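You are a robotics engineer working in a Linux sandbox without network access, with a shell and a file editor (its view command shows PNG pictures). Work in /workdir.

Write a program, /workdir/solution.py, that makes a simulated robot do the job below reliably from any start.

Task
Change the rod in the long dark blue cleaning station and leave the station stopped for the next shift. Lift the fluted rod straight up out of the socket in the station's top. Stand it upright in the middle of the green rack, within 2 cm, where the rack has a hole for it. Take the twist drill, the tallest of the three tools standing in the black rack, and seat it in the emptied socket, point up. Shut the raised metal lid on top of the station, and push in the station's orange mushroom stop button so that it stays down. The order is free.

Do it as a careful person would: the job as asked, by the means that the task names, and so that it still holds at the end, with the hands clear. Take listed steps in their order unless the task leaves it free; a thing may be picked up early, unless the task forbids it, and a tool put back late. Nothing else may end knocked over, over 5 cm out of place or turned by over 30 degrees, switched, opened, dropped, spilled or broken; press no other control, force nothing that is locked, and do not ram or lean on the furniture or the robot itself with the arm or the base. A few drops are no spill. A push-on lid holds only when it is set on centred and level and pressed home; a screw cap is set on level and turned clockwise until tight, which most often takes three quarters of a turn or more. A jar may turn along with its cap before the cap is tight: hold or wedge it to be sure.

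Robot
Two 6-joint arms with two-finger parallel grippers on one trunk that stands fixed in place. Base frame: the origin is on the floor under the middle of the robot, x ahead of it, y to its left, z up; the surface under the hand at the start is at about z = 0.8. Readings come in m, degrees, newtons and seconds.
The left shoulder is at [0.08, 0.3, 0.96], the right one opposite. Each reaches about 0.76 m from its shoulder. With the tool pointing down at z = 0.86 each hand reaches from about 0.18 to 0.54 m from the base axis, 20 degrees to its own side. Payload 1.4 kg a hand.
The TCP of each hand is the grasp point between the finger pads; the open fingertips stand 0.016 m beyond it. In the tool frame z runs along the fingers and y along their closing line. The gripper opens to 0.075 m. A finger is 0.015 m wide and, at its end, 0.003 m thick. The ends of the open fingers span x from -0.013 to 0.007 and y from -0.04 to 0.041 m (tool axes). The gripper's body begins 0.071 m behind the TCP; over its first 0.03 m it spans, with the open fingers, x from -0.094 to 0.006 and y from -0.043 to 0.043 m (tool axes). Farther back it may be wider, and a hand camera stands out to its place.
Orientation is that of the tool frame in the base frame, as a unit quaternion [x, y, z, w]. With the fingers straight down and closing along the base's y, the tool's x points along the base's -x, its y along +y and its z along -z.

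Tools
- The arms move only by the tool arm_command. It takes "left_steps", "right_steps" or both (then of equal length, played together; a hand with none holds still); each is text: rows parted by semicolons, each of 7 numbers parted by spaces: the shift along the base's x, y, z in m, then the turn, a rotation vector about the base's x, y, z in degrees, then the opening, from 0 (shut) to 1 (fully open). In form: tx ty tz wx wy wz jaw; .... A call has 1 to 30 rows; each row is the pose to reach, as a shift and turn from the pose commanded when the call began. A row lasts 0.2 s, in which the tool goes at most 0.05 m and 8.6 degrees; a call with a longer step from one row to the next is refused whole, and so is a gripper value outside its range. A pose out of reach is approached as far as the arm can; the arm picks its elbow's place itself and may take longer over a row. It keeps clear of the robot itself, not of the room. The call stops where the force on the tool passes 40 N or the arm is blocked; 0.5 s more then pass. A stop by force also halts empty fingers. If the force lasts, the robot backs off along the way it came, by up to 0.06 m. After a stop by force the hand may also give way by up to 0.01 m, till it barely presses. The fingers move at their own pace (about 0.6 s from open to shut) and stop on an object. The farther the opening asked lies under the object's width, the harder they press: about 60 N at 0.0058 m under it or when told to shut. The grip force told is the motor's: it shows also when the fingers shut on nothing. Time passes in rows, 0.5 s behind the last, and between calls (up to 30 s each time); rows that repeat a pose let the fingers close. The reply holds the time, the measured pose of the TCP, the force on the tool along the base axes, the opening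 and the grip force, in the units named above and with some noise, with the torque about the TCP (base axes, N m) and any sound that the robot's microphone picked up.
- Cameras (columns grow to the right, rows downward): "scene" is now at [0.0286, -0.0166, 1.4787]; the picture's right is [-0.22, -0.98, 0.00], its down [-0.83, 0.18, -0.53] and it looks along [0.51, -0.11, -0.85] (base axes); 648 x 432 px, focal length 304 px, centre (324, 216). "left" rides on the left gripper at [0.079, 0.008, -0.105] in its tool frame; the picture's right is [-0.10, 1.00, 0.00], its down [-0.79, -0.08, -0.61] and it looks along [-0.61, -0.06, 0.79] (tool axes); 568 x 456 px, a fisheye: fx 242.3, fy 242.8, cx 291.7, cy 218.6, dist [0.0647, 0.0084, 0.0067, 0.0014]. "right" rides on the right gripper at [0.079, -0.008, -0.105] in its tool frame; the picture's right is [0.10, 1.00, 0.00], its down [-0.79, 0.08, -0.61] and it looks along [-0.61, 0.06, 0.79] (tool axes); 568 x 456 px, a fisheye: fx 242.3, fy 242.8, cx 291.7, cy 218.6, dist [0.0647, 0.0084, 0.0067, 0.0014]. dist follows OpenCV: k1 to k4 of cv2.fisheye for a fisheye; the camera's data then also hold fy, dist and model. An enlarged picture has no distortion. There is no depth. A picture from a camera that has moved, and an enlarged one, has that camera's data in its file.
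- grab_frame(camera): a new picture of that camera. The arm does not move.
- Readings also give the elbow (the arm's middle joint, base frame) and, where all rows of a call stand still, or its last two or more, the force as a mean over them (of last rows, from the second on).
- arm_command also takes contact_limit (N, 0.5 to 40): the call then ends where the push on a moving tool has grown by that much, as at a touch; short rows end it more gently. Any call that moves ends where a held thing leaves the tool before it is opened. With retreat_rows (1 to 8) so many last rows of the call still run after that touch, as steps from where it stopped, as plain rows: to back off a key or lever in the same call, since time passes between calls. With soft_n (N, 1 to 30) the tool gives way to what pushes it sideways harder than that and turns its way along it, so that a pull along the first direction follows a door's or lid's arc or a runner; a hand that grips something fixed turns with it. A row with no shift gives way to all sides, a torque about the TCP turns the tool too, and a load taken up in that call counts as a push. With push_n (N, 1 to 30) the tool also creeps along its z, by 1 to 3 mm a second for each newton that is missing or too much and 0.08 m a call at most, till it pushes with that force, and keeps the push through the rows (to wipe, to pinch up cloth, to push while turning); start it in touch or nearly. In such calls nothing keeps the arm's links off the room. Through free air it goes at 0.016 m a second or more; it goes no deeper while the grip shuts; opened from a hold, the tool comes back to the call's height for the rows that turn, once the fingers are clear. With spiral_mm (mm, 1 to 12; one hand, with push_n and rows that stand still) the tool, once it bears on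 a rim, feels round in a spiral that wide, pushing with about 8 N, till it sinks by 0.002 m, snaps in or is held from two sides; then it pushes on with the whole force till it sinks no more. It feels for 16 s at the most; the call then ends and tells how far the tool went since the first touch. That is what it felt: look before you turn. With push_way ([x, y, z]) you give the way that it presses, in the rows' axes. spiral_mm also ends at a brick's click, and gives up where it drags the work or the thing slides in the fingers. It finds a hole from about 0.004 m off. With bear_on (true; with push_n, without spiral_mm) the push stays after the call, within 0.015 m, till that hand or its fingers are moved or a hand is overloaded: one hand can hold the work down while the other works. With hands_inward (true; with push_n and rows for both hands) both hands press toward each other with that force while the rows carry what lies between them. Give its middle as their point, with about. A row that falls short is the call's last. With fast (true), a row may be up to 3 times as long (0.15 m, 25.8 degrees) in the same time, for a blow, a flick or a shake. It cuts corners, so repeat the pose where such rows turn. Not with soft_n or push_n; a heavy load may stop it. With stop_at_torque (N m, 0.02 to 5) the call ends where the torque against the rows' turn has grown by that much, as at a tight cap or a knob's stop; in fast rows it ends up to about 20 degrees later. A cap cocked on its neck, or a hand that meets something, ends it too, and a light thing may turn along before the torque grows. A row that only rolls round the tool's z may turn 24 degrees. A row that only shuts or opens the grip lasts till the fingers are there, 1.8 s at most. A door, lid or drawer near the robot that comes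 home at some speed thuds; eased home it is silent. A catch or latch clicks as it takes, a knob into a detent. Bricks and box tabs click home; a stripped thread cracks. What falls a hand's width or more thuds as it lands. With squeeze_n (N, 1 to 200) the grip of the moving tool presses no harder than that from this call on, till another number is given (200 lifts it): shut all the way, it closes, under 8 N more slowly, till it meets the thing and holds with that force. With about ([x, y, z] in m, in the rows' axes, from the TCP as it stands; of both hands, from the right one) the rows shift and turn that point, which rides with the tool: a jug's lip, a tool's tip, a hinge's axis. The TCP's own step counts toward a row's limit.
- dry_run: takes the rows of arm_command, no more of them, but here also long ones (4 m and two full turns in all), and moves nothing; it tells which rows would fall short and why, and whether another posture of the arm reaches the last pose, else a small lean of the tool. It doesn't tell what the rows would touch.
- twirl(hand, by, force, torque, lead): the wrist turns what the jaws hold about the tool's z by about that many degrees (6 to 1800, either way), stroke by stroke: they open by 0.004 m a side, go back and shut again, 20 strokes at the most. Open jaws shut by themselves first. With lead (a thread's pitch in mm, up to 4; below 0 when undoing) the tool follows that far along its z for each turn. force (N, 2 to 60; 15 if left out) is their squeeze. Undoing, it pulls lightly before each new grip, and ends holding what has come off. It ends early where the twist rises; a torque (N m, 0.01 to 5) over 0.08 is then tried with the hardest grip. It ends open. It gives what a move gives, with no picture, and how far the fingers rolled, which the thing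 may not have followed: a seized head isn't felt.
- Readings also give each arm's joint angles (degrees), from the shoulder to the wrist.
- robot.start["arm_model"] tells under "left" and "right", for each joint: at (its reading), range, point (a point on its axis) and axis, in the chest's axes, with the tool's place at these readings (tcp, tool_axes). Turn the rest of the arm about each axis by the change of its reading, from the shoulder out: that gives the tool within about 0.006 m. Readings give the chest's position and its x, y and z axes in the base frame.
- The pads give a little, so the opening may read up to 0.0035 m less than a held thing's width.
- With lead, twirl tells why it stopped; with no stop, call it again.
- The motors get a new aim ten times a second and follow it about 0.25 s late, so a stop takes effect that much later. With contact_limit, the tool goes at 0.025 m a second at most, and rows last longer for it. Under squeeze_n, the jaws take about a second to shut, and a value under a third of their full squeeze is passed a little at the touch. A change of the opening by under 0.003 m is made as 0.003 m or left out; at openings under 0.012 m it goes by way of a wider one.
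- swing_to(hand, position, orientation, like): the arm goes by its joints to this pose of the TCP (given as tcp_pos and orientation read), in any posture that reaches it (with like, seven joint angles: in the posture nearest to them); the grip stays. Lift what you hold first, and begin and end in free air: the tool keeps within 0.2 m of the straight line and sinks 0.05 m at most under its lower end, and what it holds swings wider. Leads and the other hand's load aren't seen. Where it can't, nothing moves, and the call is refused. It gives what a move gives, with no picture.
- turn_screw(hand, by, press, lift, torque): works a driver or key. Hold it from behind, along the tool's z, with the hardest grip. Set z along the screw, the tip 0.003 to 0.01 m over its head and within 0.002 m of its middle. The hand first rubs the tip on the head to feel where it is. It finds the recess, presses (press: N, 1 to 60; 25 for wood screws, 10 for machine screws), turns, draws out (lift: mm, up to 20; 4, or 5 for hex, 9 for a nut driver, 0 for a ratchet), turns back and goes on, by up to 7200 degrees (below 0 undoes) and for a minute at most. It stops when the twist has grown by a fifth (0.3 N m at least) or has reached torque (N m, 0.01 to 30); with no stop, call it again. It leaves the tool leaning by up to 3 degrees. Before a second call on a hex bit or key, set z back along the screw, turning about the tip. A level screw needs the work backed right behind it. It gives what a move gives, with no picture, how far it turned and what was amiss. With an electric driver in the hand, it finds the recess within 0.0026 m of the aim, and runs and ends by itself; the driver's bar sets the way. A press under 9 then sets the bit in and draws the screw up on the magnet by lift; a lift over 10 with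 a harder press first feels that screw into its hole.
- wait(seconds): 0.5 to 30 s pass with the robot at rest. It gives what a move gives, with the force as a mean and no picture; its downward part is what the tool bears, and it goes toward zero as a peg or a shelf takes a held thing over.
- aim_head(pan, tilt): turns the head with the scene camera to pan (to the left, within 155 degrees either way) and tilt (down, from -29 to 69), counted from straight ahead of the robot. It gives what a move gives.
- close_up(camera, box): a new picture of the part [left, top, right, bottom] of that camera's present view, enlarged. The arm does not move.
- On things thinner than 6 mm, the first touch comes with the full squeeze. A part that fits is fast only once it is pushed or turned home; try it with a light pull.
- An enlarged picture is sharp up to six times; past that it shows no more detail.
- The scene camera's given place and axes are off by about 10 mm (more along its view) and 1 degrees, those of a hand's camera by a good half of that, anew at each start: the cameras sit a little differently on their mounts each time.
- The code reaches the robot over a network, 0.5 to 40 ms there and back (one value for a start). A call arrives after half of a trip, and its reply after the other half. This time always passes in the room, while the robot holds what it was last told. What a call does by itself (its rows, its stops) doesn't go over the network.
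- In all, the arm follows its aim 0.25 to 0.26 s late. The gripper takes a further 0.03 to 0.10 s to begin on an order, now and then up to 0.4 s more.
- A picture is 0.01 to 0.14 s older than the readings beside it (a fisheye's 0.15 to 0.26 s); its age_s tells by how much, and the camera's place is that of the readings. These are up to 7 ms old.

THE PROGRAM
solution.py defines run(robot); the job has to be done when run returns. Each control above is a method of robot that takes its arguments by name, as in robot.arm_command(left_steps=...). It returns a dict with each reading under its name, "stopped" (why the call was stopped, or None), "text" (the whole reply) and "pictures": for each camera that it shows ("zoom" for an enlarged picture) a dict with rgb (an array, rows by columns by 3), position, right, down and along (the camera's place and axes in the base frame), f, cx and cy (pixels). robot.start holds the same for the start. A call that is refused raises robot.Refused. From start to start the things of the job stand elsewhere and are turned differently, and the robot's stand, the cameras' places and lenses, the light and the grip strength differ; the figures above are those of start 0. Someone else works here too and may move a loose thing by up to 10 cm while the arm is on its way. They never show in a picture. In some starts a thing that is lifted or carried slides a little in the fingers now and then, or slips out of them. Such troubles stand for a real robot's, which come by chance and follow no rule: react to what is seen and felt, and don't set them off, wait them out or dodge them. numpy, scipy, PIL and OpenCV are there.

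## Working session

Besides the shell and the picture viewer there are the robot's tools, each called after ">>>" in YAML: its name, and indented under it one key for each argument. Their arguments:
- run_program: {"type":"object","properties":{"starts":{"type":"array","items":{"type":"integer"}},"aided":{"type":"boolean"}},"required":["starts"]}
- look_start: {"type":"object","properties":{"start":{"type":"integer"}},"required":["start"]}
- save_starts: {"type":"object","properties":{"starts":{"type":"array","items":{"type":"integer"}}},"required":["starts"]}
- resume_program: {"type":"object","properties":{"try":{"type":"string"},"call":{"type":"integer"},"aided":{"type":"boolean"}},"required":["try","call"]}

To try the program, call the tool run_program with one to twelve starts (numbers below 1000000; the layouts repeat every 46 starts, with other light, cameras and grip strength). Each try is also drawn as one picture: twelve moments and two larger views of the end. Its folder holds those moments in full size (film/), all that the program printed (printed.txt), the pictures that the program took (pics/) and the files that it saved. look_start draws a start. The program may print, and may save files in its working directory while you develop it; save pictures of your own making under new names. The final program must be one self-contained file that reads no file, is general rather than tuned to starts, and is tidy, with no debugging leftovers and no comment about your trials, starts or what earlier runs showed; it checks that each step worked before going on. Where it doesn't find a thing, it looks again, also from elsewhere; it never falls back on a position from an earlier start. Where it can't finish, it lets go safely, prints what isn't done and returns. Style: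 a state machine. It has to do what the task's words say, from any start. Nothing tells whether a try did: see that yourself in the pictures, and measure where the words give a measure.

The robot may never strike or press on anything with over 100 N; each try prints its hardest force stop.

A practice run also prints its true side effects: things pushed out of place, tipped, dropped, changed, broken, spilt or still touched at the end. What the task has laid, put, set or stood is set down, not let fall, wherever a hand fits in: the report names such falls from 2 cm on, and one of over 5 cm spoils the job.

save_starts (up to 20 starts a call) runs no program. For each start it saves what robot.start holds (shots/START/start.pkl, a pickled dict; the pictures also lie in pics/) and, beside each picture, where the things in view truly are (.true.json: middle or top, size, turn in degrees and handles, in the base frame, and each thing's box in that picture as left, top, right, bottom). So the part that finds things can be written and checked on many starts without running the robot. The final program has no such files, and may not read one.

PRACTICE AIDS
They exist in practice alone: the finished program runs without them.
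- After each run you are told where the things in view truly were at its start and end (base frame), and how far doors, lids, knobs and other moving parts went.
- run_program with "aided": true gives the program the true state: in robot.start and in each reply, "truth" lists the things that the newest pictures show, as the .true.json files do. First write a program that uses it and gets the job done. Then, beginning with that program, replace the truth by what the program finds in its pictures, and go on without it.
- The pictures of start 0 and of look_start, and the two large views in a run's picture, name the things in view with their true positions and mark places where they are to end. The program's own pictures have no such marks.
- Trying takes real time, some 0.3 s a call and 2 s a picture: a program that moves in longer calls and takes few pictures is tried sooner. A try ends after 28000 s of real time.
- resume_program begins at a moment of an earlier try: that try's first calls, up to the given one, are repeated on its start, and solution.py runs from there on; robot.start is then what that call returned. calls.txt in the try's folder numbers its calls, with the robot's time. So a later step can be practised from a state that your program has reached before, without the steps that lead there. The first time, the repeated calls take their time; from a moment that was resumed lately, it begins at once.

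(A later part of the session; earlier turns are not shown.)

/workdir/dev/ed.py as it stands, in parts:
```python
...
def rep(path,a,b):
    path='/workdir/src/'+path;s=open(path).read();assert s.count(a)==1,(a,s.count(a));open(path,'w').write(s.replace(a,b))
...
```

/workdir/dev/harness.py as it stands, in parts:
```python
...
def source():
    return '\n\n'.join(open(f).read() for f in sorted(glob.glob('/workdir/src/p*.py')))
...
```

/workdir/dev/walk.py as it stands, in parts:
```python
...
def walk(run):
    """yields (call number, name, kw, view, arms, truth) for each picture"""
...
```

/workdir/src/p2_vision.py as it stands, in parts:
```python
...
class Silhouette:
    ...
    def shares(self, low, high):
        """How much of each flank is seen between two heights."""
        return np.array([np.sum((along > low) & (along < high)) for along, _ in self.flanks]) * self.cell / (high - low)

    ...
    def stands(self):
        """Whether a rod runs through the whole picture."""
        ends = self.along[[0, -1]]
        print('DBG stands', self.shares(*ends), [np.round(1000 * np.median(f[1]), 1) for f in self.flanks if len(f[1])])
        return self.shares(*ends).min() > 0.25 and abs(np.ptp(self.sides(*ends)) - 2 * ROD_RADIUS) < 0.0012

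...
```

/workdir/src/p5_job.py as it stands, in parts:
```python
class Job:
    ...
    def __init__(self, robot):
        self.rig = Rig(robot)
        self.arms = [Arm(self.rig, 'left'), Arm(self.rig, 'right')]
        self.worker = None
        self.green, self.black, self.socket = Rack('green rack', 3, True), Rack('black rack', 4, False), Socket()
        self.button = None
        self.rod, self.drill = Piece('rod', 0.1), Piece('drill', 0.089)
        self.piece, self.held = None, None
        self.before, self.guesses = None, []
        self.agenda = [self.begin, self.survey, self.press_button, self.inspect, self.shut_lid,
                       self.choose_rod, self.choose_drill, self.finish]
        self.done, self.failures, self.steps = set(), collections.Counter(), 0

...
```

```bash
cd /workdir; sed -n 361,710p src/p5_job.py
```

```text
        length, blocks, setter = self.piece.length, self.blocks(), self.nearer(self.socket.frame.origin)
        flat = abs(ends[0, 2] - ends[1, 2]) < 0.008
        flip = Frame(length * UP, spin(0, np.pi))
        holds = [(pinch(pitch, shallow(pitch), height) * end, -abs(height / length - 0.5) * 4 + pitch / 40, False)
                 for pitch in (20, 0, -15, -30, -45, -55, -62, -70) for end in (Frame(np.zeros(3)), flip)
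                 for height in np.linspace(0.018, length - 0.018, 5)]
        for pitch in (25, 20, 16, 12.5) if flat and setter in arms else ():
            held = grasp(length, pitch, shallow(pitch))
            there = self.piece.goal.best_heading(setter, held, blocks)[0]
            holds += [(held, 5 + min(there, 8) / 2, True)] if there > -2 else []
        plans = []
        for held, worth, final in holds:
            grip = lying(*ends)(held.local(TIP)[2] * UP)
            for arm, askew, roll in itertools.product([setter] if final else arms, (0, 20, -20, 38, -38), (0, 15, -15, 28, -28)):
                bar = lying(*(grip + (ends - grip) @ spin(2, np.radians(askew)).T))
                tool = bar * Frame(np.zeros(3), spin(2, np.radians(roll))) * held.inverse()
                opening = 0.036 + 0.03 * np.tan(np.radians(abs(askew)))
                score = ease(arm, tool, blocks, opening)
                score += 3 * min(score, 0) + worth - abs(askew) / 9 - abs(roll) / 7 - (arm is not setter)
                plans.append(Fetch(score, arm, tool, held, opening, final and self.ground(grip) > grip[2] - 0.01))
        plan = max(plans, key=lambda plan: plan.score)
        print('DBG fetch', round(plan.score, 1), plan.arm.name, plan.final, np.round(plan.tool.origin, 3), np.round(plan.held.origin * 1000),
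              np.round(plan.held.up, 2), round(plan.opening, 3), np.round(np.degrees(solve(plan.arm.side, plan.tool)[0])))
        if plan.score < -20:
            raise Trouble(f'the {self.piece.name} lies out of reach')
        return plan

    def sight_bar(self, plan, ways, rise, reach):
        """Looks at the lying piece from over a planned grasp. Gives its ends, and how fluted the second one is."""
        arm = plan.arm
        rise = max(rise, rise + 0.04 + ways[0][1][:, 2].max() - plan.tool(HAND_BALLS[0, :3])[2])
        self.travel(arm, arm.reach(arm.drawn_in(plan.tool.shifted(rise * UP))))
        arm.grip(FULL_OPENING)
        view = arm.look(np.vstack([ends[:, None] + circle(8) * (reach + 0.01) for _, ends in ways]))
        fits = [(doubt, *fit_bar(view, ends, reach)) for doubt, ends in ways]
        print('DBG bars', [(round(1000 * d), round(float(s), 3), round(1000 * (e[1, 2] - e[0, 2])), round(float(f), 2)) for d, s, e, f in fits])
        _, score, ends, fluted = max(fits, key=lambda fit: fit[1] - 3 * fit[0])
        print('DBG bar', np.round(ends, 3).tolist())
        if score < 0.05:
            raise Trouble(f'the {self.piece.name} was not made out where it lies')
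        return ends, fluted

    def plan_lay(self):
        """The tool's pose for laying the held piece on the bare table, such that it can then be taken by the right end."""
        arm, setter, length, blocks = self.worker, self.nearer(self.socket.frame.origin), self.piece.length, self.blocks()
        room = self.before.room(self.socket.frame([*self.socket.low, 0])[0] - 0.02)
        final, plans = grasp(length, 16, shallow(16)), []
        spots = np.argwhere(room[::24, ::24] > 0.04) * 24
        for spot, heading in itertools.product(spots, range(0, 360, 20)):
            cells = spot + np.outer([-0.5, 0.5], level(heading)[:2]) * length / Scan.cell
            free = ndimage.map_coordinates(room, cells.T, order=0).min()
            middle = self.before.places[tuple(spot)] + self.head_error()
            middle[2] = self.ground(middle) + ROD_RADIUS
            ends = middle + np.outer([-0.5, 0.5], level(heading)) * length
            if free < 0.025 or setter.leeway(lying(*ends) * final.inverse()) < -40:
                continue
            again = ease(setter, lying(*ends) * final.inverse(), blocks, 0.036)
            for rise in np.arange(-3, 4) * 0.015:
                tool = lying(*(ends + np.outer(np.maximum([rise, -rise], 0), UP))) * self.held.inverse()
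                score = ease(arm, tool, blocks, 0.02)
                plans.append((score + 3 * min(score, 0) + again - 80 * abs(rise) + 100 * min(free, 0.08), tool))
        if not plans:
            raise Trouble('there is no room on the table')
        score, tool = max(plans, key=lambda plan: plan[0])
        print('DBG lay', round(score, 1), np.round((tool * self.held)([[0, 0, 0], [0, 0, length]]), 3).tolist(), np.round(np.degrees(solve(arm.side, tool)[0])))
        return tool

    def let_go(self):
        """Lowers the held piece onto what is under it, and opens the fingers."""
        arm = self.worker
        lowest = arm.tool()(np.vstack([self.held(np.outer([0, self.piece.length], UP)), TIP]))
        drop = min(point[2] - ROD_RADIUS - self.ground(point) for point in lowest)
        down = arm.tool().shifted(-drop * UP)
        arm.line(down.shifted(min(drop, 0.012) * UP), step=0.012)
        arm.line(down.shifted(-0.006 * UP), step=0.004)
        arm.bear(0.0)
        arm.grip(0.016)
        self.held = None
        arm.grip(0.03)
        arm.line(arm.lifted(0.05), step=0.008)

    # ---- the states ----

    def next_part(self):
        self.failures.clear()
        self.steps = 0
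        return self.agenda.pop(0)

    def begin(self):
        for arm in self.arms:
            arm.grip(FULL_OPENING)
            arm.swing(arm.joints() + np.radians([0, -12, -10, 5, 0, 0]))
            arm.anchor(np.radians([40 * arm.side, -20, 100, -15, 0, 0]))
            arm.find_camera()
            arm.swing(folded(1.4 * arm.side))
        return self.next_part

    def survey(self):
        for pan, tilt in ((0, 48), (-25, 45), (25, 45), (-50, 40), (0, 30)):
            view = self.rig.head(pan, tilt)
            button = find_button(view, Frame([0.7, 0, STATION_TOP]), (0.3, 0.8), FROM_HEAD)
            if button:
                break
        else:
            raise Trouble('the stop button was not found')
        place = view.meet(view.project(button.origin), Frame(STATION_TOP * UP)) + STATION_TOP * UP
        self.button = Frame(place, spin(2, station_turn(view, place)))
        self.socket.frame = self.button * Frame(BUTTON_TO_SOCKET)
        self.socket.tools[0] = self.rod.length - self.socket.depth
        for rack, beside in ((self.green, 0.05), (self.black, -0.15)):
            rack.frame = Frame([0.35, self.socket.frame.origin[1] + beside, RACK_TOP])
            self.search(rack)
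        self.worker = self.nearer(self.socket.frame.origin)
        return self.next_part

    def press_button(self):
        arm = self.nearer(self.button.origin)
        arm.grip(0.0)
        disc = arm.learn(self.sight_station(arm, self.button, find_button, 0.065), STATION_TOP)
        heading = bearing(arm.side, disc.origin)

        def over(height):
            return Frame(disc(height * UP), facing(heading, pitch)) * Frame(-TIP)

        for pitch in (40, 35, 30, 25, 20, 15):
            if arm.leeway(over(0.06)) > 8:
                break
        arm.line(over(CAP_HEIGHT + 0.025))
        view = arm.look(disc(circle(8) * 0.06))
        disc = find_button(view, disc, 0.01, LOOSE) or disc
        print('DBG cap before', cap_height(view, disc), pitch)
        self.rig.sounds.clear()
        arm.line(over(CAP_HEIGHT - 0.002), step=0.006)
        for force in range(4 + 3 * self.failures.total(), 21, 2):
            if arm.bear(-force, TIP, rows=4) or self.rig.heard('click'):
                break
        print('DBG force', force, self.rig.sounds, disc.local(arm.tool()(TIP)))
        arm.bear(0.0, rows=4)
        arm.swing(arm.reach(over(CAP_HEIGHT + 0.025)))
        view = arm.look(disc(circle(8) * 0.06))
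        disc = find_button(view, disc, 0.01, LOOSE)
        down = self.rig.heard('click') or (disc and cap_height(view, disc) < CAP_HEIGHT - 0.7 * CAP_TRAVEL)
        print('DBG cap after', disc and cap_height(view, disc))
        arm.line(arm.tool().shifted(0.04 * UP - 0.1 * level(heading)))
        if not down:
            raise Trouble('the stop button did not stay down')
        self.done.add('button')
        if arm is not self.worker:
            self.park(arm)
        return self.next_part

    def inspect(self):
        """Tells what stands in the racks, and which tool is the drill."""
        if self.failures['inspect']:
            self.park(self.worker)
        for rack in (self.green, self.black):
            if self.failures['inspect']:
                self.search(rack)
            close = self.sight_rack(rack)
            rack.measure_tools([rack.overview, close])
            rack.frame = self.worker.learn(rack.frame, RACK_TOP)
            print('DBG tools', rack.name, {k: round(float(v), 3) for k, v in rack.tools.items()})
        heights = sorted(self.black.tools.values())
        if len(heights) < 2 or heights[-1] - heights[-2] < 0.007:
            raise Trouble('no tool in the black rack is plainly the tallest')
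        self.drill.home = Hole(self.black, max(self.black.tools, key=self.black.tools.get))
        return self.next_part

    def shut_lid(self):
        arm = self.worker
        arm.grip(0.0)
        self.sight(self.socket)
        self.socket.frame = arm.learn(self.socket.frame, STATION_TOP)

        def at(x, y, z):
            """The fingertips at a place by the socket, or as near as the arm is long."""
            place = self.socket.frame([x, y, z])
            tool = Frame(place, facing(bearing(arm.side, place), 8)) * Frame(-TIP)
            return tool * Frame(min(solve(arm.side, tool)[1] - 0.002, 0) * UP)

        arm.line(at(-0.09, -0.005, 0.085))
        self.rig.sounds.clear()
        arm.line(at(-0.04, -0.005, 0.106))
        arm.line(at(-0.002, -0.012, 0.106), step=0.01)
        for y, z in ((-0.065, 0.1), (-0.095, 0.088), (-0.11, 0.08), (-0.12, 0.072), (-0.13, 0.066)):
            arm.line(at(-0.002, y, z), step=0.008)
            print('DBG lid', y, self.rig.sounds)
            if self.rig.heard('click'):
                break
        arm.line(at(-0.06, -0.06, 0.11))
        if not self.rig.heard('click'):
            raise Trouble('the lid did not fall shut')
        self.done.add('lid')
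        return self.next_part

    def choose_rod(self):
        self.piece = self.rod
        self.rod.hole = self.rod.home = Hole(self.socket, 0)
        self.rod.goal = Hole(self.green, 4)
        self.before = self.scan()
        return self.take_piece

    def choose_drill(self):
        if self.socket.tools or not self.drill.home:
            return self.next_part
        self.piece = self.drill
        self.drill.hole, self.drill.goal = self.drill.home, Hole(self.socket, 0)
        self.worker, self.before = self.nearer(self.socket.frame.origin), self.scan()
        self.sight(self.black)
        return self.take_piece

    def take_piece(self):
        self.take(self.piece.hole)
        return self.set_piece

    def set_piece(self):
        goal = self.piece.goal
        if goal.holder is not self.socket or self.failures:
            self.sight(goal.holder)
        self.piece.hole = goal
        self.put(goal)
        return self.find_piece

    def put_back(self):
        """Returns the piece to where it came from, for a fresh grasp."""
        self.sight(self.piece.home.holder)
        self.piece.hole = self.piece.home
        self.put(self.piece.home)
        return self.find_piece

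    def find_piece(self):
        """Looks whether the piece stands where it was last worked at, or in a hole nearby."""
        piece, last = self.piece, self.piece.hole
        holder = last.holder
        holder.tools[last.index] = piece.length - holder.depth
        self.sight(holder)
        del holder.tools[last.index]
        free = [Hole(holder, index) for index in range(len(holder.holes)) if index not in holder.tools]
        for hole in sorted(free, key=lambda hole: hole != last):
            if self.stands_in(hole):
                piece.hole, holder.tools[hole.index] = hole, piece.length - holder.depth
                if hole != piece.goal:
                    return self.take_piece
                self.done.add(piece.name)
                return self.next_part
        return self.seek_piece

    def seek_piece(self):
        """Looks with the head where the piece has got to."""
        self.worker = self.nearer(self.socket.frame.origin)
        scan, error = self.scan(), self.head_error()
        bars = scan.new_bars(self.before)
        print('DBG new', np.round(bars, 3).tolist())
        if not bars:
            raise Trouble(f'the {self.piece.name} was not found on the bench')
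        ends = bars[self.failures['fetch_piece'] // 2 % len(bars)]
        view = self.rig.picture('scene', self.rig.picture('scene').box(ends[:, None] + circle(8) * 0.03, 70))
        ways = self.ways_to_lie(scan.eye + error, ends - scan.eye)
        if not ways:
            raise Trouble(f'it is not clear how the {self.piece.name} lies')
        _, _, self.fluted = fit_bar(view.carried(Frame(error)), ways[0][1], 0.008)
        print('DBG ways', round(self.fluted, 2), [(round(1000 * d), np.round(e, 3).tolist()) for d, e in ways[:2]])
        self.guesses = ways
        return self.fetch_piece

    def fetch_piece(self):
        """Picks the piece up from where it lies."""
        ways, fluted = self.guesses, self.fluted
        plan = self.plan_fetch(ways[0][1][::1 if fluted > 0 else -1], self.arms)
        arm = self.worker = plan.arm
        for rise, reach in ((0.08, 0.04), (0.04, 0.02)):
            ends, more = self.sight_bar(plan, ways, rise, reach)
            ways, fluted = [(0.0, ends)], fluted + more
            plan = self.plan_fetch(ends[::1 if fluted > 0 else -1], [arm])
        arm.grip(plan.opening)
        self.travel(arm, arm.reach(arm.drawn_in(plan.tool.shifted(0.04 * UP))))
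        arm.arrive(arm.drawn_in(plan.tool.shifted(0.018 * UP)), step=0.008)
        arm.line(plan.tool.shifted(-0.01 * UP), step=0.004)
        print('DBG touch', np.round(1000 * (arm.tool().origin - plan.tool.origin), 1))
        arm.grip(0.0)
        print('DBG pinch', arm.width(), np.round(1000 * (arm.tool().origin - plan.tool.origin), 1))
        if not self.holding():
            arm.grip(plan.opening)
            raise Trouble(f'the fingers missed the {self.piece.name}')
        self.held, arm.load, arm.bearer = plan.held, ROD_WEIGHT, np.zeros(3)
        arm.swing(arm.reach(arm.lifted(0.015)))
        arm.line(arm.lifted(0.06), step=0.012)
        self.check_hold()
        return self.set_piece if plan.final else self.lay_piece

    def lay_piece(self):
        """Lays the piece on the table, for a fresh grasp."""
        arm = self.worker
        if self.failures['lay_piece'] < 2:
            tool = self.plan_lay()
            self.travel(arm, arm.reach(arm.drawn_in(tool.shifted(0.05 * UP))))
            arm.arrive(tool.shifted(0.025 * UP), step=0.01)
        self.let_go()
        return self.seek_piece

    def finish(self):
        for arm in self.arms:
            self.park(arm)
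        return None

    def after_trouble(self, state):
        """The state to go on with: the same once more, a way round the trouble, or the next part of the job."""
        self.failures[state.__name__] += 1
        if self.held and not self.holding():
            self.held, self.worker.load = None, 0.0
        self.withdraw()
        if state in (self.begin, self.survey, self.finish):
            return state if self.failures.total() < 3 else None
        if state in (self.press_button, self.inspect, self.shut_lid, self.choose_drill):
            return state if self.failures.total() < 4 else self.next_part
        if self.held and state in (self.take_piece, self.set_piece):
            return self.put_back if state == self.set_piece and self.failures['set_piece'] % 2 == 0 else self.set_piece
        if self.held:
            return self.lay_piece
        return self.seek_piece if state in (self.fetch_piece, self.lay_piece) else self.find_piece

    def step(self, state):
        """Runs a state and gives the next one. A part of the job that takes too many is given up."""
        self.steps += 1
        if self.steps > (44 if self.held else 36):
            return self.next_part()
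        try:
            return state()
        except Trouble as trouble:
            print(f'{state.__name__}: {trouble}')
            return self.after_trouble(state)


def run(robot):
    job = Job(robot)
    state = job.next_part
    while state:
        print('DBG state', state.__name__)
        state = job.step(state)
    for part, left in (('button', 'the stop button is not pressed'), ('lid', 'the lid is not shut'),
                       ('rod', 'the rod is not in the green rack'), ('drill', 'the drill is not in the socket')):
        if part not in job.done:
            print(f'Not done: {left}.')
```

```bash
cd /workdir; cat dev/harness.py dev/wrapper.py dev/inject_drop.py dev/ed.py dev/hk.py dev/walk.py dev/b5.py dev/pv.py; ls runs | tail -30; df -h . | tail -1
```

```text
import pickle,os,sys,json,numpy as np,cv2,glob,time
np.set_printoptions(precision=4,suppress=True,linewidth=170)
class Logger:
    """Wraps the robot, keeps every call; hides the truth from the program."""
    def __init__(s,robot):
        s.robot=robot;s.Refused=robot.Refused;s.log=[];s.full=robot.start
        s.start={k:v for k,v in robot.start.items() if k!='truth'};s.truth={}
        s.note(robot.start)
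    def note(s,r):
        T=r.get('truth') or []
        if isinstance(T,dict):T=T['things']
        for t in T:s.truth[t['name']]=t
    def __getattr__(s,name):
        def f(**kw):
            try:r=getattr(s.robot,name)(**kw)
            except s.Refused as e:
                s.log.append((name,kw,('refused',str(e))));raise
            s.log.append((name,kw,pack(r)));s.note(r)
            return {k:v for k,v in r.items() if k!='truth'}
        return f
    def save(s):pickle.dump((pack(s.full),s.log),open('log.pkl','wb'))
def pack(r):
    r=dict(r);r['pictures']={c:{**p,'rgb':cv2.imencode('.png',p['rgb'],[cv2.IMWRITE_PNG_COMPRESSION,1])[1]} for c,p in r.get('pictures',{}).items()};return r
def unpack(r):
    r=dict(r);r['pictures']={c:{**p,'rgb':cv2.imdecode(p['rgb'],1)} for c,p in r['pictures'].items()};return r
def load(run):
    return pickle.load(open(run+'/log.pkl','rb'))
class End(BaseException):pass
class Replay:
    class Refused(Exception):pass
    def __init__(s,run):
        st,s.log=load(run);s.start=unpack(st);s.i=0;s.truth={};s.note(st)
    note=Logger.note
    def __getattr__(s,name):
        def f(**kw):
            if s.i>=len(s.log) or s.log[s.i][0]!=name:raise End(f'call {s.i+1} {name} vs {s.log[s.i][0] if s.i<len(s.log) else None}')
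            r=s.log[s.i][2];s.i+=1
            if isinstance(r,tuple):raise s.Refused(r[1])
            s.note(r);return unpack(r)
        return f
def source():
    return '\n\n'.join(open(f).read() for f in sorted(glob.glob('/workdir/src/p*.py')))
def module():
    import types
    src=source();m=types.ModuleType('prog');sys.modules['prog']=m
    path='/tmp/prog_%d.py'%os.getpid();open(path,'w').write(src)
    exec(compile(src,path,'exec'),m.__dict__);return m
import sys; sys.path.insert(0,'/workdir/dev')
from harness import *
import traceback, builtins
P=module()
def run(robot):
    robot=Logger(robot);out=open('dbg.txt','w');src=source()
    extra=open('/workdir/dev/inject.py').read() if os.path.exists('/workdir/dev/inject.py') else ''
    exec(extra,P.__dict__);open('prog.py','w').write(src+'\n\n'+extra)
    def pr(*a):
        builtins.print(len(robot.log),*a,file=out,flush=True)
        if not str(a[0]).startswith('DBG'):builtins.print(*a)
    P.print=pr
    try: P.run(robot)
    except Exception as e: traceback.print_exc(file=out);out.flush();print('EXC',repr(e))
    finally: robot.save()
# practice only: lets the piece go once at a chance moment of its carry
_init,_play=Job.__init__,Arm.play
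def _i(s,robot):
    _init(s,robot);s.rig.job=s
    s.rng=np.random.default_rng(int(robot.start['pictures']['scene']['rgb'].sum())%100000+SALT)
    s.when={n:int(s.rng.choice([4,5,5,6,6,7,8,9,10])) for n in('rod','drill')};s.count=collections.Counter()
def _p(a,aims):
    j=a.rig.job
    if j.held and j.piece.name in j.when:
        j.count[j.piece.name]+=1
        if j.count[j.piece.name]==j.when[j.piece.name]:
            _play(a,aims[:int(j.rng.integers(1,len(aims)+1))]);a.opening=0.016;_play(a,[a.aim]*5);a.opening=0.0
            _play(a,[raised(a.aim,1)]*5)
            print('DBG INJECTED',j.piece.name,j.count[j.piece.name],np.round(a.tool().origin,3))
            j.held,a.load=None,0.0
            raise Trouble('injected drop')
    return _play(a,aims)
Job.__init__,Arm.play=_i,_p
SALT=0
def sub(path,a,b,new):
    path='/workdir/src/'+path;s=open(path).read();assert s.count(a)==1,(a,s.count(a));i=s.index(a);j=s.index(b,i) if b else len(s)
    open(path,'w').write(s[:i]+new+s[j:])
def rep(path,a,b):
    path='/workdir/src/'+path;s=open(path).read();assert s.count(a)==1,(a,s.count(a));open(path,'w').write(s.replace(a,b))
C,V,A,L,J='p1_core.py','p2_vision.py','p3_arm.py','p4_plan.py','p5_job.py'
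# replays a run with its own program, calling hook(module, replay) first
from feet import *
class Done(BaseException):pass
def replay(run,hook,quiet=True):
    run='/workdir/runs/'+run;m=own(run);r=Replay(run);jobs=[]
    J0=m.Job.__init__
    def init(s,robot):J0(s,robot);m.job=s
    m.Job.__init__=init
    if not quiet:m.print=lambda *a:print(r.i,*a)
    hook(m,r)
    try:m.run(r)
    except Done:pass
    except End as e:print('END',e)
    return m,r
def bgr(v):return np.ascontiguousarray(v.rgb[...,::-1].astype(np.uint8))
def dots(im,px,c=(0,0,255),r=1):
    for p in np.reshape(px,(-1,2)):
        if np.abs(p).max()<5000:cv2.circle(im,tuple(np.round(p*16).astype(int)),int(r*16),c,-1,cv2.LINE_AA,4)
    return im
def sheet(ims,cols,w=400,path='/workdir/pics/m.png'):
    ims=[cv2.resize(i,None,fx=w/i.shape[1],fy=w/i.shape[1],interpolation=cv2.INTER_AREA) for i in ims];H=max(i.shape[0] for i in ims)
    s=np.zeros((H*((len(ims)+cols-1)//cols),w*cols,3),np.uint8)
    for k,i in enumerate(ims):s[k//cols*H:k//cols*H+i.shape[0],k%cols*w:k%cols*w+i.shape[1]]=i
    cv2.imwrite(path,s)
import sys; sys.path.insert(0,'/workdir/dev');sys.path.insert(0,'/workdir')
from harness import *
P=module();globals().update({k:v for k,v in P.__dict__.items() if not k.startswith('__')})
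from mont import mont
class Fake:pass
def walk(run):
    """yields (call number, name, kw, view, arms, truth) for each picture"""
    st,log=load(run);rig=Fake();rig.robot=Fake();rig.robot.start=unpack(st);rig.readings=dict(st)
    arms={h:Arm(rig,h) for h in('left','right')};T={}
    def note(r):
        t=r.get('truth') or [];t=t['things'] if isinstance(t,dict) else t
        for x in t:T[x['name']]=x
    note(st)
    for i,(n,kw,r) in enumerate(log):
        if isinstance(r,tuple):continue
        rig.readings.update(r);note(r)
        for c,p in unpack(r)['pictures'].items():
            v=View(p);h=kw['camera']
            if h in arms:
                a=arms[h];v=v.carried(a.tool()*Frame(a.mount)*a.tool(a.read()).inverse())
            yield i+1,h,kw,v,arms,T
def bgr(v):return np.ascontiguousarray(v.rgb[...,::-1].astype(np.uint8))
def dots(im,px,c=(0,0,255),r=1):
    for p in np.reshape(px,(-1,2)):
        if np.abs(p).max()<5000:cv2.circle(im,tuple(np.round(p*16).astype(int)),int(r*16),c,-1,cv2.LINE_AA,4)
    return im
from hk import *
ims=[]
def mk(calls):
  def hook(m,r):
    got=set()
    of=m.Silhouette.foot
    def ff(s):
        out=of(s)
        if r.i in calls and r.i not in got:
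            got.add(r.i)
            im=np.ascontiguousarray(s.pictures[-1][...,::-1].astype(np.uint8))
            for al,ac in s.flanks:dots(im,np.c_[(ac-s.across[0])/s.cell,(al-s.along[0])/s.cell],r=0.6)
            cv2.putText(im,str(r.i),(4,20),0,0.5,(0,255,255),1);ims.append(im);print(r.i,out,s.eye,s.along[[0,-1]])
        if r.i>=max(calls):raise Done()
        return out
    m.Silhouette.foot=ff
  return hook
for a in sys.argv[1:]:
    run,c=a.split(':');replay(run,mk([int(x) for x in c.split(',')]))
sheet(ims,6,250)
import sys
from walk import *
# pv.py out cols scale run:call ...
out,cols,scale=sys.argv[1],int(sys.argv[2]),float(sys.argv[3]);ims=[];cache={}
for a in sys.argv[4:]:
    run,calls=a.split(':')
    if run not in cache:cache[run]=load('/workdir/runs/'+run)[1]
    for c in calls.split(','):
        n,kw,r=cache[run][int(c)-1]
        for cam,p in unpack(r)['pictures'].items():
            im=np.ascontiguousarray(p['rgb'][...,::-1]);s=scale*570/im.shape[1];im=cv2.resize(im,None,fx=s,fy=s,interpolation=cv2.INTER_AREA)
            cv2.putText(im,f'{run}:{c}',(4,14),0,0.45,(0,255,255),1);ims.append(im)
H=max(i.shape[0] for i in ims);W=max(i.shape[1] for i in ims)
sheet=np.zeros((H*((len(ims)+cols-1)//cols),W*cols,3),np.uint8)
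for k,i in enumerate(ims):sheet[k//cols*H:k//cols*H+i.shape[0],k%cols*W:k%cols*W+i.shape[1]]=i
cv2.imwrite('/workdir/'+out,sheet)
025_start11
025_start2
025_start3
025_start4
025_start9
026_start11
026_start14
026_start15
026_start16
026_start17
026_start18
026_start19
026_start21
026_start23
026_start24
026_start4
026_start9
027_start11
027_start16
027_start17
027_start23
027_start27
028_start11
028_start16
028_start17
028_start23
029_start0
029_start1
029_start3
029_start4
/dev/vda        252G  5.8G   76G   8% /
```

```bash
cd /workdir; mkdir -p old/src_ctx7; cp src/*.py old/src_ctx7/; rm -f dev/inject.py; cd dev
cat > build.py <<'E'
# builds the clean self-contained solution.py
import ast,sys
from harness import source
src=source();lines=src.split('\n');drop=set()
for n in ast.walk(ast.parse(src)):
    if isinstance(n,ast.Expr) and isinstance(n.value,ast.Call) and getattr(n.value.func,'id','')=='print' and n.value.args and isinstance(n.value.args[0],ast.Constant) and str(n.value.args[0].value).startswith('DBG'):
        drop|=set(range(n.lineno-1,n.end_lineno))
out='\n'.join(l for i,l in enumerate(lines) if i not in drop)
compile(out,'solution.py','exec');assert 'DBG' not in out
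open('/workdir/solution.py','w').write(out);print(len(out.split('\n')),'lines, longest',max(map(len,out.split('\n'))))
E
python3 - <<'E'
from ed import *
rep(V,"self.shares(*ends).min() > 0.25 and","self.shares(*ends).min() > 0.55 and")
rep(J,"if score < 0.05:","if score < 0.16:")
rep(J,"self.before, self.guesses = None, []","self.before, self.guesses, self.fluted = None, [], 0.0")
E
python3 build.py; grep -h "DBG stands" ../runs/02[5-9]*/dbg.txt | awk '{print $4,$5,$6,$7,$8}' | tr -d '[]' | awk '{m=($1<$2)?$1:$2; printf "%.2f ", m}' | tr ' ' '\n' | sort -n | tr '\n' ' '
```

```text
1778 lines, longest 129
0.00 0.00 0.03 0.06 0.06 0.07 0.07 0.07 0.07 0.07 0.07 0.08 0.08 0.08 0.08 0.08 0.08 0.09 0.09 0.09 0.09 0.09 0.09 0.09 0.09 0.09 0.10 0.10 0.10 0.10 0.10 0.10 0.10 0.10 0.10 0.10 0.10 0.10 0.11 0.11 0.11 0.11 0.11 0.11 0.11 0.11 0.11 0.11 0.11 0.11 0.11 0.11 0.12 0.12 0.12 0.12 0.12 0.12 0.12 0.12 0.12 0.12 0.12 0.12 0.13 0.13 0.13 0.13 0.13 0.13 0.13 0.13 0.13 0.13 0.13 0.13 0.13 0.13 0.14 0.14 0.14 0.14 0.14 0.14 0.14 0.15 0.15 0.15 0.15 0.15 0.15 0.15 0.15 0.15 0.16 0.16 0.16 0.17 0.17 0.17 0.17 0.17 0.17 0.17 0.17 0.17 0.17 0.17 0.18 0.18 0.18 0.18 0.18 0.18 0.18 0.18 0.18 0.19 0.19 0.19 0.19 0.19 0.19 0.19 0.19 0.19 0.19 0.19 0.19 0.19 0.19 0.19 0.19 0.20 0.20 0.20 0.20 0.20 0.20 0.21 0.21 0.21 0.21 0.21 0.21 0.21 0.22 0.22 0.22 0.22 0.22 0.23 0.24 0.24 0.24 0.24 0.24 0.24 0.25 0.25 0.25 0.25 0.25 0.26 0.26 0.26 0.26 0.26 0.27 0.27 0.28 0.28 0.29 0.30 0.30 0.30 0.30 0.30 0.31 0.31 0.31 0.32 0.32 0.32 0.34 0.34 0.35 0.37 0.38 0.38 0.39 0.40 0.40 0.40 0.41 0.41 0.42 0.43 0.43 0.43 0.44 0.45 0.69 0.76 0.79 0.81 0.81 0.82 0.82 0.82 0.83 0.86 0.86 0.86 0.87 0.87 0.87 0.87 0.87 0.88 0.88 0.88 0.88 0.88 0.89 0.89 0.89 0.89 0.89 0.89 0.89 0.89 0.90 0.90 0.90 0.91 0.91 0.91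 0.92 0.92 0.94 0.95 0.95 0.96 0.97 0.99 0.99 0.99 0.99 0.99 0.99 
```

>>> run_program:
  starts: [30,31,32]

```text
start 30: the program ran to its end; ended at 333 s after 258 calls; force stops 0; side effects: none; picture: runs/030_start30/film.png
truly, at the start (base frame, m): fluted ball-nose rod middle [0.742, 0.261, 0.906], turned 0.0 degrees; finished rod rack middle [0.378, 0.275, 0.817], turned -14.0 degrees; carbide drill middle [0.32, 0.081, 0.852], turned 141.0 degrees; station rod socket top [0.742, 0.261, 0.856], turned 0.0 degrees; demagnetiser lid middle [0.764, 0.21, 0.946], turned to 105.0 degrees (shut 0.0, open 105.0); station emergency stop middle [0.696, -0.137, 0.899], slid to 0.0 (shut 0.0, open 0.006); short end mill middle [0.406, 0.229, 0.844], turned -14.0 degrees; green rod tray middle [0.405, 0.42, 0.808], turned 0.0 degrees; carbide rod blank middle [0.535, -0.158, 0.809], turned -90.0 degrees; short end mill middle [0.282, 0.119, 0.844], turned 47.0 degrees; incoming rod rack middle [0.32, 0.1, 0.817], turned 0.0 degrees; short end mill middle [0.358, 0.081, 0.844], turned -125.0 degrees; grey rod tray middle [0.535, -0.12, 0.808], turned 0.0 degrees; thick end mill middle [0.405, 0.548, 0.81], turned -90.0 degrees; red rod tray middle [0.405, 0.56, 0.808], turned 0.0 degrees; tube cap middle [0.5, -0.665, 0.901], turned 0.0 degrees
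truly, at the end (base frame, m): fluted ball-nose rod middle [0.378, 0.276, 0.858], turned -4.0 degrees; finished rod rack middle [0.378, 0.275, 0.817], turned -14.0 degrees; carbide drill middle [0.742, 0.261, 0.901], turned 103.0 degrees; station rod socket top [0.742, 0.261, 0.856], turned 0.0 degrees; demagnetiser lid middle [0.764, 0.127, 0.874], turned to -0.0 degrees (shut 0.0, open 105.0); station emergency stop middle [0.696, -0.137, 0.893], slid to 0.006 (shut 0.0, open 0.006); thick end mill middle [0.405, 0.548, 0.81], turned -90.0 degrees; red rod tray middle [0.405, 0.56, 0.808], turned 0.0 degrees; green rod tray middle [0.405, 0.42, 0.808], turned 0.0 degrees; tube cap middle [0.5, -0.665, 0.901], turned 0.0 degrees; packing tube middle [0.5, -0.665, 0.85], turned 0.0 degrees
truly, parts that move: demagnetiser lid turns from 0 (shut) to 105 (open) degrees: 105 at the start, -0 to 105 on the way, -0 at the end; station emergency stop slides from 0 (shut) to 6 (open) mm: 0 at the start, 0 to 6 on the way, 6 at the end; gauge lifting lever slides from 0 (shut) to 22 (open) mm: -0 at the start, -0 to -0 on the way, -0 at the end; station power selector turns from 0 (shut) to 60 (open) degrees: 60 at the start, 60 to 60 on the way, 60 at the end; blow button slides from 0 (shut) to 4 (open) mm: -0 at the start, -0 to -0 on the way, -0 at the end; demag button slides from 0 (shut) to 4 (open) mm: -0 at the start, -0 to -0 on the way, -0 at the end; reset button slides from 0 (shut) to 4 (open) mm: -0 at the start, -0 to -0 on the way, -0 at the end
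set_piece: the hole of the green rack was not found

start 31: the program ran to its end; ended at 312 s after 239 calls; force stops 0; side effects: none; picture: runs/030_start31/film.png
truly, at the start (base frame, m): fluted ball-nose rod middle [0.742, 0.061, 0.906], turned 0.0 degrees; finished rod rack middle [0.35, 0.069, 0.817], turned -72.0 degrees; carbide drill middle [0.278, -0.119, 0.852], turned 141.0 degrees; station rod socket top [0.742, 0.061, 0.856], turned 0.0 degrees; demagnetiser lid middle [0.764, 0.01, 0.946], turned to 105.0 degrees (shut 0.0, open 105.0); station emergency stop middle [0.696, -0.337, 0.899], slid to 0.0 (shut 0.0, open 0.006); thick end mill middle [0.363, 0.348, 0.81], turned -90.0 degrees; red rod tray middle [0.363, 0.36, 0.808], turned 0.0 degrees; green rod tray middle [0.363, 0.22, 0.808], turned 0.0 degrees; grey rod tray middle [0.535, -0.32, 0.808], turned 0.0 degrees; carbide rod blank middle [0.535, -0.358, 0.809], turned -90.0 degrees; short end mill middle [0.316, -0.119, 0.844], turned -125.0 degrees; incoming rod rack middle [0.278, -0.1, 0.817], turned 0.0 degrees; short end mill middle [0.24, -0.081, 0.844], turned 47.0 degrees; short end mill middle [0.326, 0.021, 0.844], turned -72.0 degrees
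truly, at the end (base frame, m): fluted ball-nose rod middle [0.35, 0.069, 0.858], turned -19.0 degrees; finished rod rack middle [0.35, 0.069, 0.817], turned -72.0 degrees; carbide drill middle [0.742, 0.061, 0.901], turned -168.0 degrees; station rod socket top [0.742, 0.061, 0.856], turned 0.0 degrees; demagnetiser lid middle [0.764, -0.073, 0.874], turned to -0.0 degrees (shut 0.0, open 105.0); station emergency stop middle [0.696, -0.337, 0.893], slid to 0.006 (shut 0.0, open 0.006); red rod tray middle [0.363, 0.36, 0.808], turned 0.0 degrees; thick end mill middle [0.363, 0.348, 0.81], turned -90.0 degrees
truly, parts that move: demagnetiser lid turns from 0 (shut) to 105 (open) degrees: 105 at the start, -0 to 105 on the way, -0 at the end; station emergency stop slides from 0 (shut) to 6 (open) mm: 0 at the start, 0 to 6 on the way, 6 at the end; station power selector turns from 0 (shut) to 60 (open) degrees: 60 at the start, 60 to 60 on the way, 60 at the end; gauge lifting lever slides from 0 (shut) to 22 (open) mm: -0 at the start, -0 to -0 on the way, -0 at the end; blow button slides from 0 (shut) to 4 (open) mm: -0 at the start, -0 to -0 on the way, -0 at the end; stop button slides from 0 (shut) to 4 (open) mm: -0 at the start, -0 to -0 on the way, -0 at the end; demag button slides from 0 (shut) to 4 (open) mm: -0 at the start, -0 to -0 on the way, -0 at the end; reset button slides from 0 (shut) to 4 (open) mm: -0 at the start, -0 to -0 on the way, -0 at the end

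start 32: the program ran to its end; ended at 291 s after 224 calls; force stops 0; side effects: none; picture: runs/030_start32/film.png
truly, at the start (base frame, m): fluted ball-nose rod middle [0.742, 0.311, 0.906], turned 0.0 degrees; finished rod rack middle [0.406, 0.41, 0.817], turned 172.0 degrees; carbide drill middle [0.45, 0.208, 0.852], turned 141.0 degrees; station rod socket top [0.742, 0.311, 0.856], turned 0.0 degrees; demagnetiser lid middle [0.764, 0.26, 0.946], turned to 105.0 degrees (shut 0.0, open 105.0); station emergency stop middle [0.696, -0.087, 0.899], slid to 0.0 (shut 0.0, open 0.006); short end mill middle [0.412, 0.246, 0.844], turned 47.0 degrees; incoming rod rack middle [0.45, 0.227, 0.817], turned 0.0 degrees; short end mill middle [0.488, 0.208, 0.844], turned -125.0 degrees; short end mill middle [0.374, 0.453, 0.844], turned 172.0 degrees; carbide rod blank middle [0.535, -0.108, 0.809], turned -90.0 degrees; grey rod tray middle [0.535, -0.07, 0.808], turned 0.0 degrees; green rod tray middle [0.535, 0.547, 0.808], turned 0.0 degrees; tube cap middle [0.5, -0.615, 0.901], turned 0.0 degrees; packing tube middle [0.5, -0.615, 0.85], turned 0.0 degrees; gauge lifting lever middle [0.675, -0.51, 0.876], slid to -0.0 (shut 0.0, open 0.022)
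truly, at the end (base frame, m): fluted ball-nose rod middle [0.405, 0.41, 0.858], turned 17.0 degrees; finished rod rack middle [0.406, 0.41, 0.817], turned 172.0 degrees; carbide drill middle [0.742, 0.311, 0.901], turned 79.0 degrees; station rod socket top [0.742, 0.311, 0.856], turned 0.0 degrees; demagnetiser lid middle [0.764, 0.177, 0.874], turned to -0.0 degrees (shut 0.0, open 105.0); station emergency stop middle [0.696, -0.087, 0.893], slid to 0.006 (shut 0.0, open 0.006); short end mill middle [0.374, 0.453, 0.844], turned 172.0 degrees; tube cap middle [0.5, -0.615, 0.901], turned 0.0 degrees; packing tube middle [0.5, -0.615, 0.85], turned 0.0 degrees
truly, parts that move: demagnetiser lid turns from 0 (shut) to 105 (open) degrees: 105 at the start, -0 to 105 on the way, -0 at the end; station emergency stop slides from 0 (shut) to 6 (open) mm: 0 at the start, 0 to 6 on the way, 6 at the end; gauge lifting lever slides from 0 (shut) to 22 (open) mm: -0 at the start, -0 to -0 on the way, -0 at the end; blow button slides from 0 (shut) to 4 (open) mm: -0 at the start, -0 to -0 on the way, -0 at the end; stop button slides from 0 (shut) to 4 (open) mm: -0 at the start, -0 to -0 on the way, -0 at the end; demag button slides from 0 (shut) to 4 (open) mm: -0 at the start, -0 to -0 on the way, -0 at the end; reset button slides from 0 (shut) to 4 (open) mm: -0 at the start, -0 to -0 on the way, -0 at the end; station power selector turns from 0 (shut) to 60 (open) degrees: 60 at the start, 60 to 60 on the way, 60 at the end
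```

```bash
cd /workdir; cp solution.py old/solution_clean_030.py; cp dev/wrapper.py solution.py; cat dev/slides.py dev/slips.py dev/feet.py | head -80
```

```text
from harness import *
from scipy.spatial.transform import Rotation as R
for run in sum([sorted(glob.glob('/workdir/runs/'+p)) for p in sys.argv[1:]],[]):
    if not os.path.exists(run+'/log.pkl'):continue
    st,log=load(run);last={};out=[];t0={};n_hold=0
    for i,(n,kw,r) in enumerate(log):
        if isinstance(r,tuple) or n!='arm_command':continue
        h='left' if 'left_steps' in kw else 'right'
        t=r.get('truth') or [];t=t['things'] if isinstance(t,dict) else t
        T={x['name']:x for x in t}
        hold=0.005<r[h+'_grip_width']<0.013
        if r.get('stopped') and 'left the tool' in r['stopped'] and t0:out.append(f"OUT@{i+1}(+{r['clock']-list(t0.values())[0]:.0f}s)")
        if not hold:last={};t0={};continue
        for k in ('fluted ball-nose rod','carbide drill'):
            if k not in T:continue
            d=np.array(T[k]['centre'])-r[h+'_tcp_pos']
            if np.linalg.norm(d)>0.075:continue
            if k not in t0:t0[k]=r['clock'];n_hold+=1
            loc=R.from_quat(r[h+'_orientation']).inv().apply(d)
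            if k in last and np.linalg.norm(loc-last[k])>0.005:out.append(f"{k[:3]}@{i+1}(+{r['clock']-t0[k]:.0f}s){np.round(1000*(loc-last[k])).astype(int).tolist()}")
            last[k]=loc
    print(run.split('/')[-1],n_hold,*out)
from harness import *
import re
for run in sum([sorted(glob.glob('/workdir/runs/'+p)) for p in sys.argv[1:]],[]):
    if not os.path.exists(run+'/log.pkl'):continue
    st,log=load(run)
    for i,(n,kw,r) in enumerate(log):
        if isinstance(r,tuple) or not r.get('stopped') or 'left the tool' not in r['stopped']:continue
        h='left' if 'left_steps' in kw else 'right';print(run.split('/')[-1],i+1,r['stopped'][:20])
        for j in range(max(0,i-5),i+1):
            n2,k2,r2=log[j]
            if n2=='arm_command':
                rows=np.array([[float(x) for x in s.split()] for s in k2[h+'_steps'].split(';')])
                print('   ',j+1,r2['clock'],len(rows),'rows, to',np.round(1000*rows[-1,:3]),'tcp',r2[h+'_tcp_pos'],'w',r2[h+'_grip_width'],'F',r2[h+'_ft_force'],r2[h+'_finger_force'],[l for l in r2['text'].splitlines() if l.startswith('heard')])
# collects the arguments of vision functions by replaying runs with their own program
import sys,types,io,contextlib
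from harness import *
def own(run):
    m=types.ModuleType('old');sys.modules['old']=m;exec(compile(open(run+'/prog.py').read(),run+'/prog.py','exec'),m.__dict__);m.print=lambda *a:None;return m
def plain(view):return dict(rgb=view.rgb.astype(np.uint8),position=view.camera.origin,right=view.camera.axes[:,0],down=view.camera.axes[:,1],along=view.camera.axes[:,2],f=view.focal[0],fy=view.focal[1],cx=view.centre[0]+.5,cy=view.centre[1]+.5,**({} if view.bulge is None else dict(model='fisheye',dist=view.bulge)))
if __name__=='__main__':
    path='/workdir/dev/feet.pkl';D=pickle.load(open(path,'rb')) if os.path.exists(path) else []
    for run in sum([sorted(glob.glob('/workdir/runs/'+p)) for p in sys.argv[1:]],[]):
        if any(d['run']==os.path.basename(run) for d in D):continue
        m=own(run);r=Replay(run)
        if not hasattr(m,'fit_foot'):continue
        of=m.fit_foot
        def ff(view,foot,play,*a):
            out=of(view,foot,play,*a)
            p=plain(view);p['rgb']=cv2.imencode('.png',p['rgb'])[1]
            D.append(dict(run=os.path.basename(run),i=r.i,pic=p,foot=(foot.origin,foot.axes),play=play,old=getattr(out,'origin',out)));return out
        m.fit_foot=ff
        try:m.run(r)
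        except (End,Exception) as e:print(run,repr(e)[:80])
    pickle.dump(D,open(path,'wb'));print(len(D))
```

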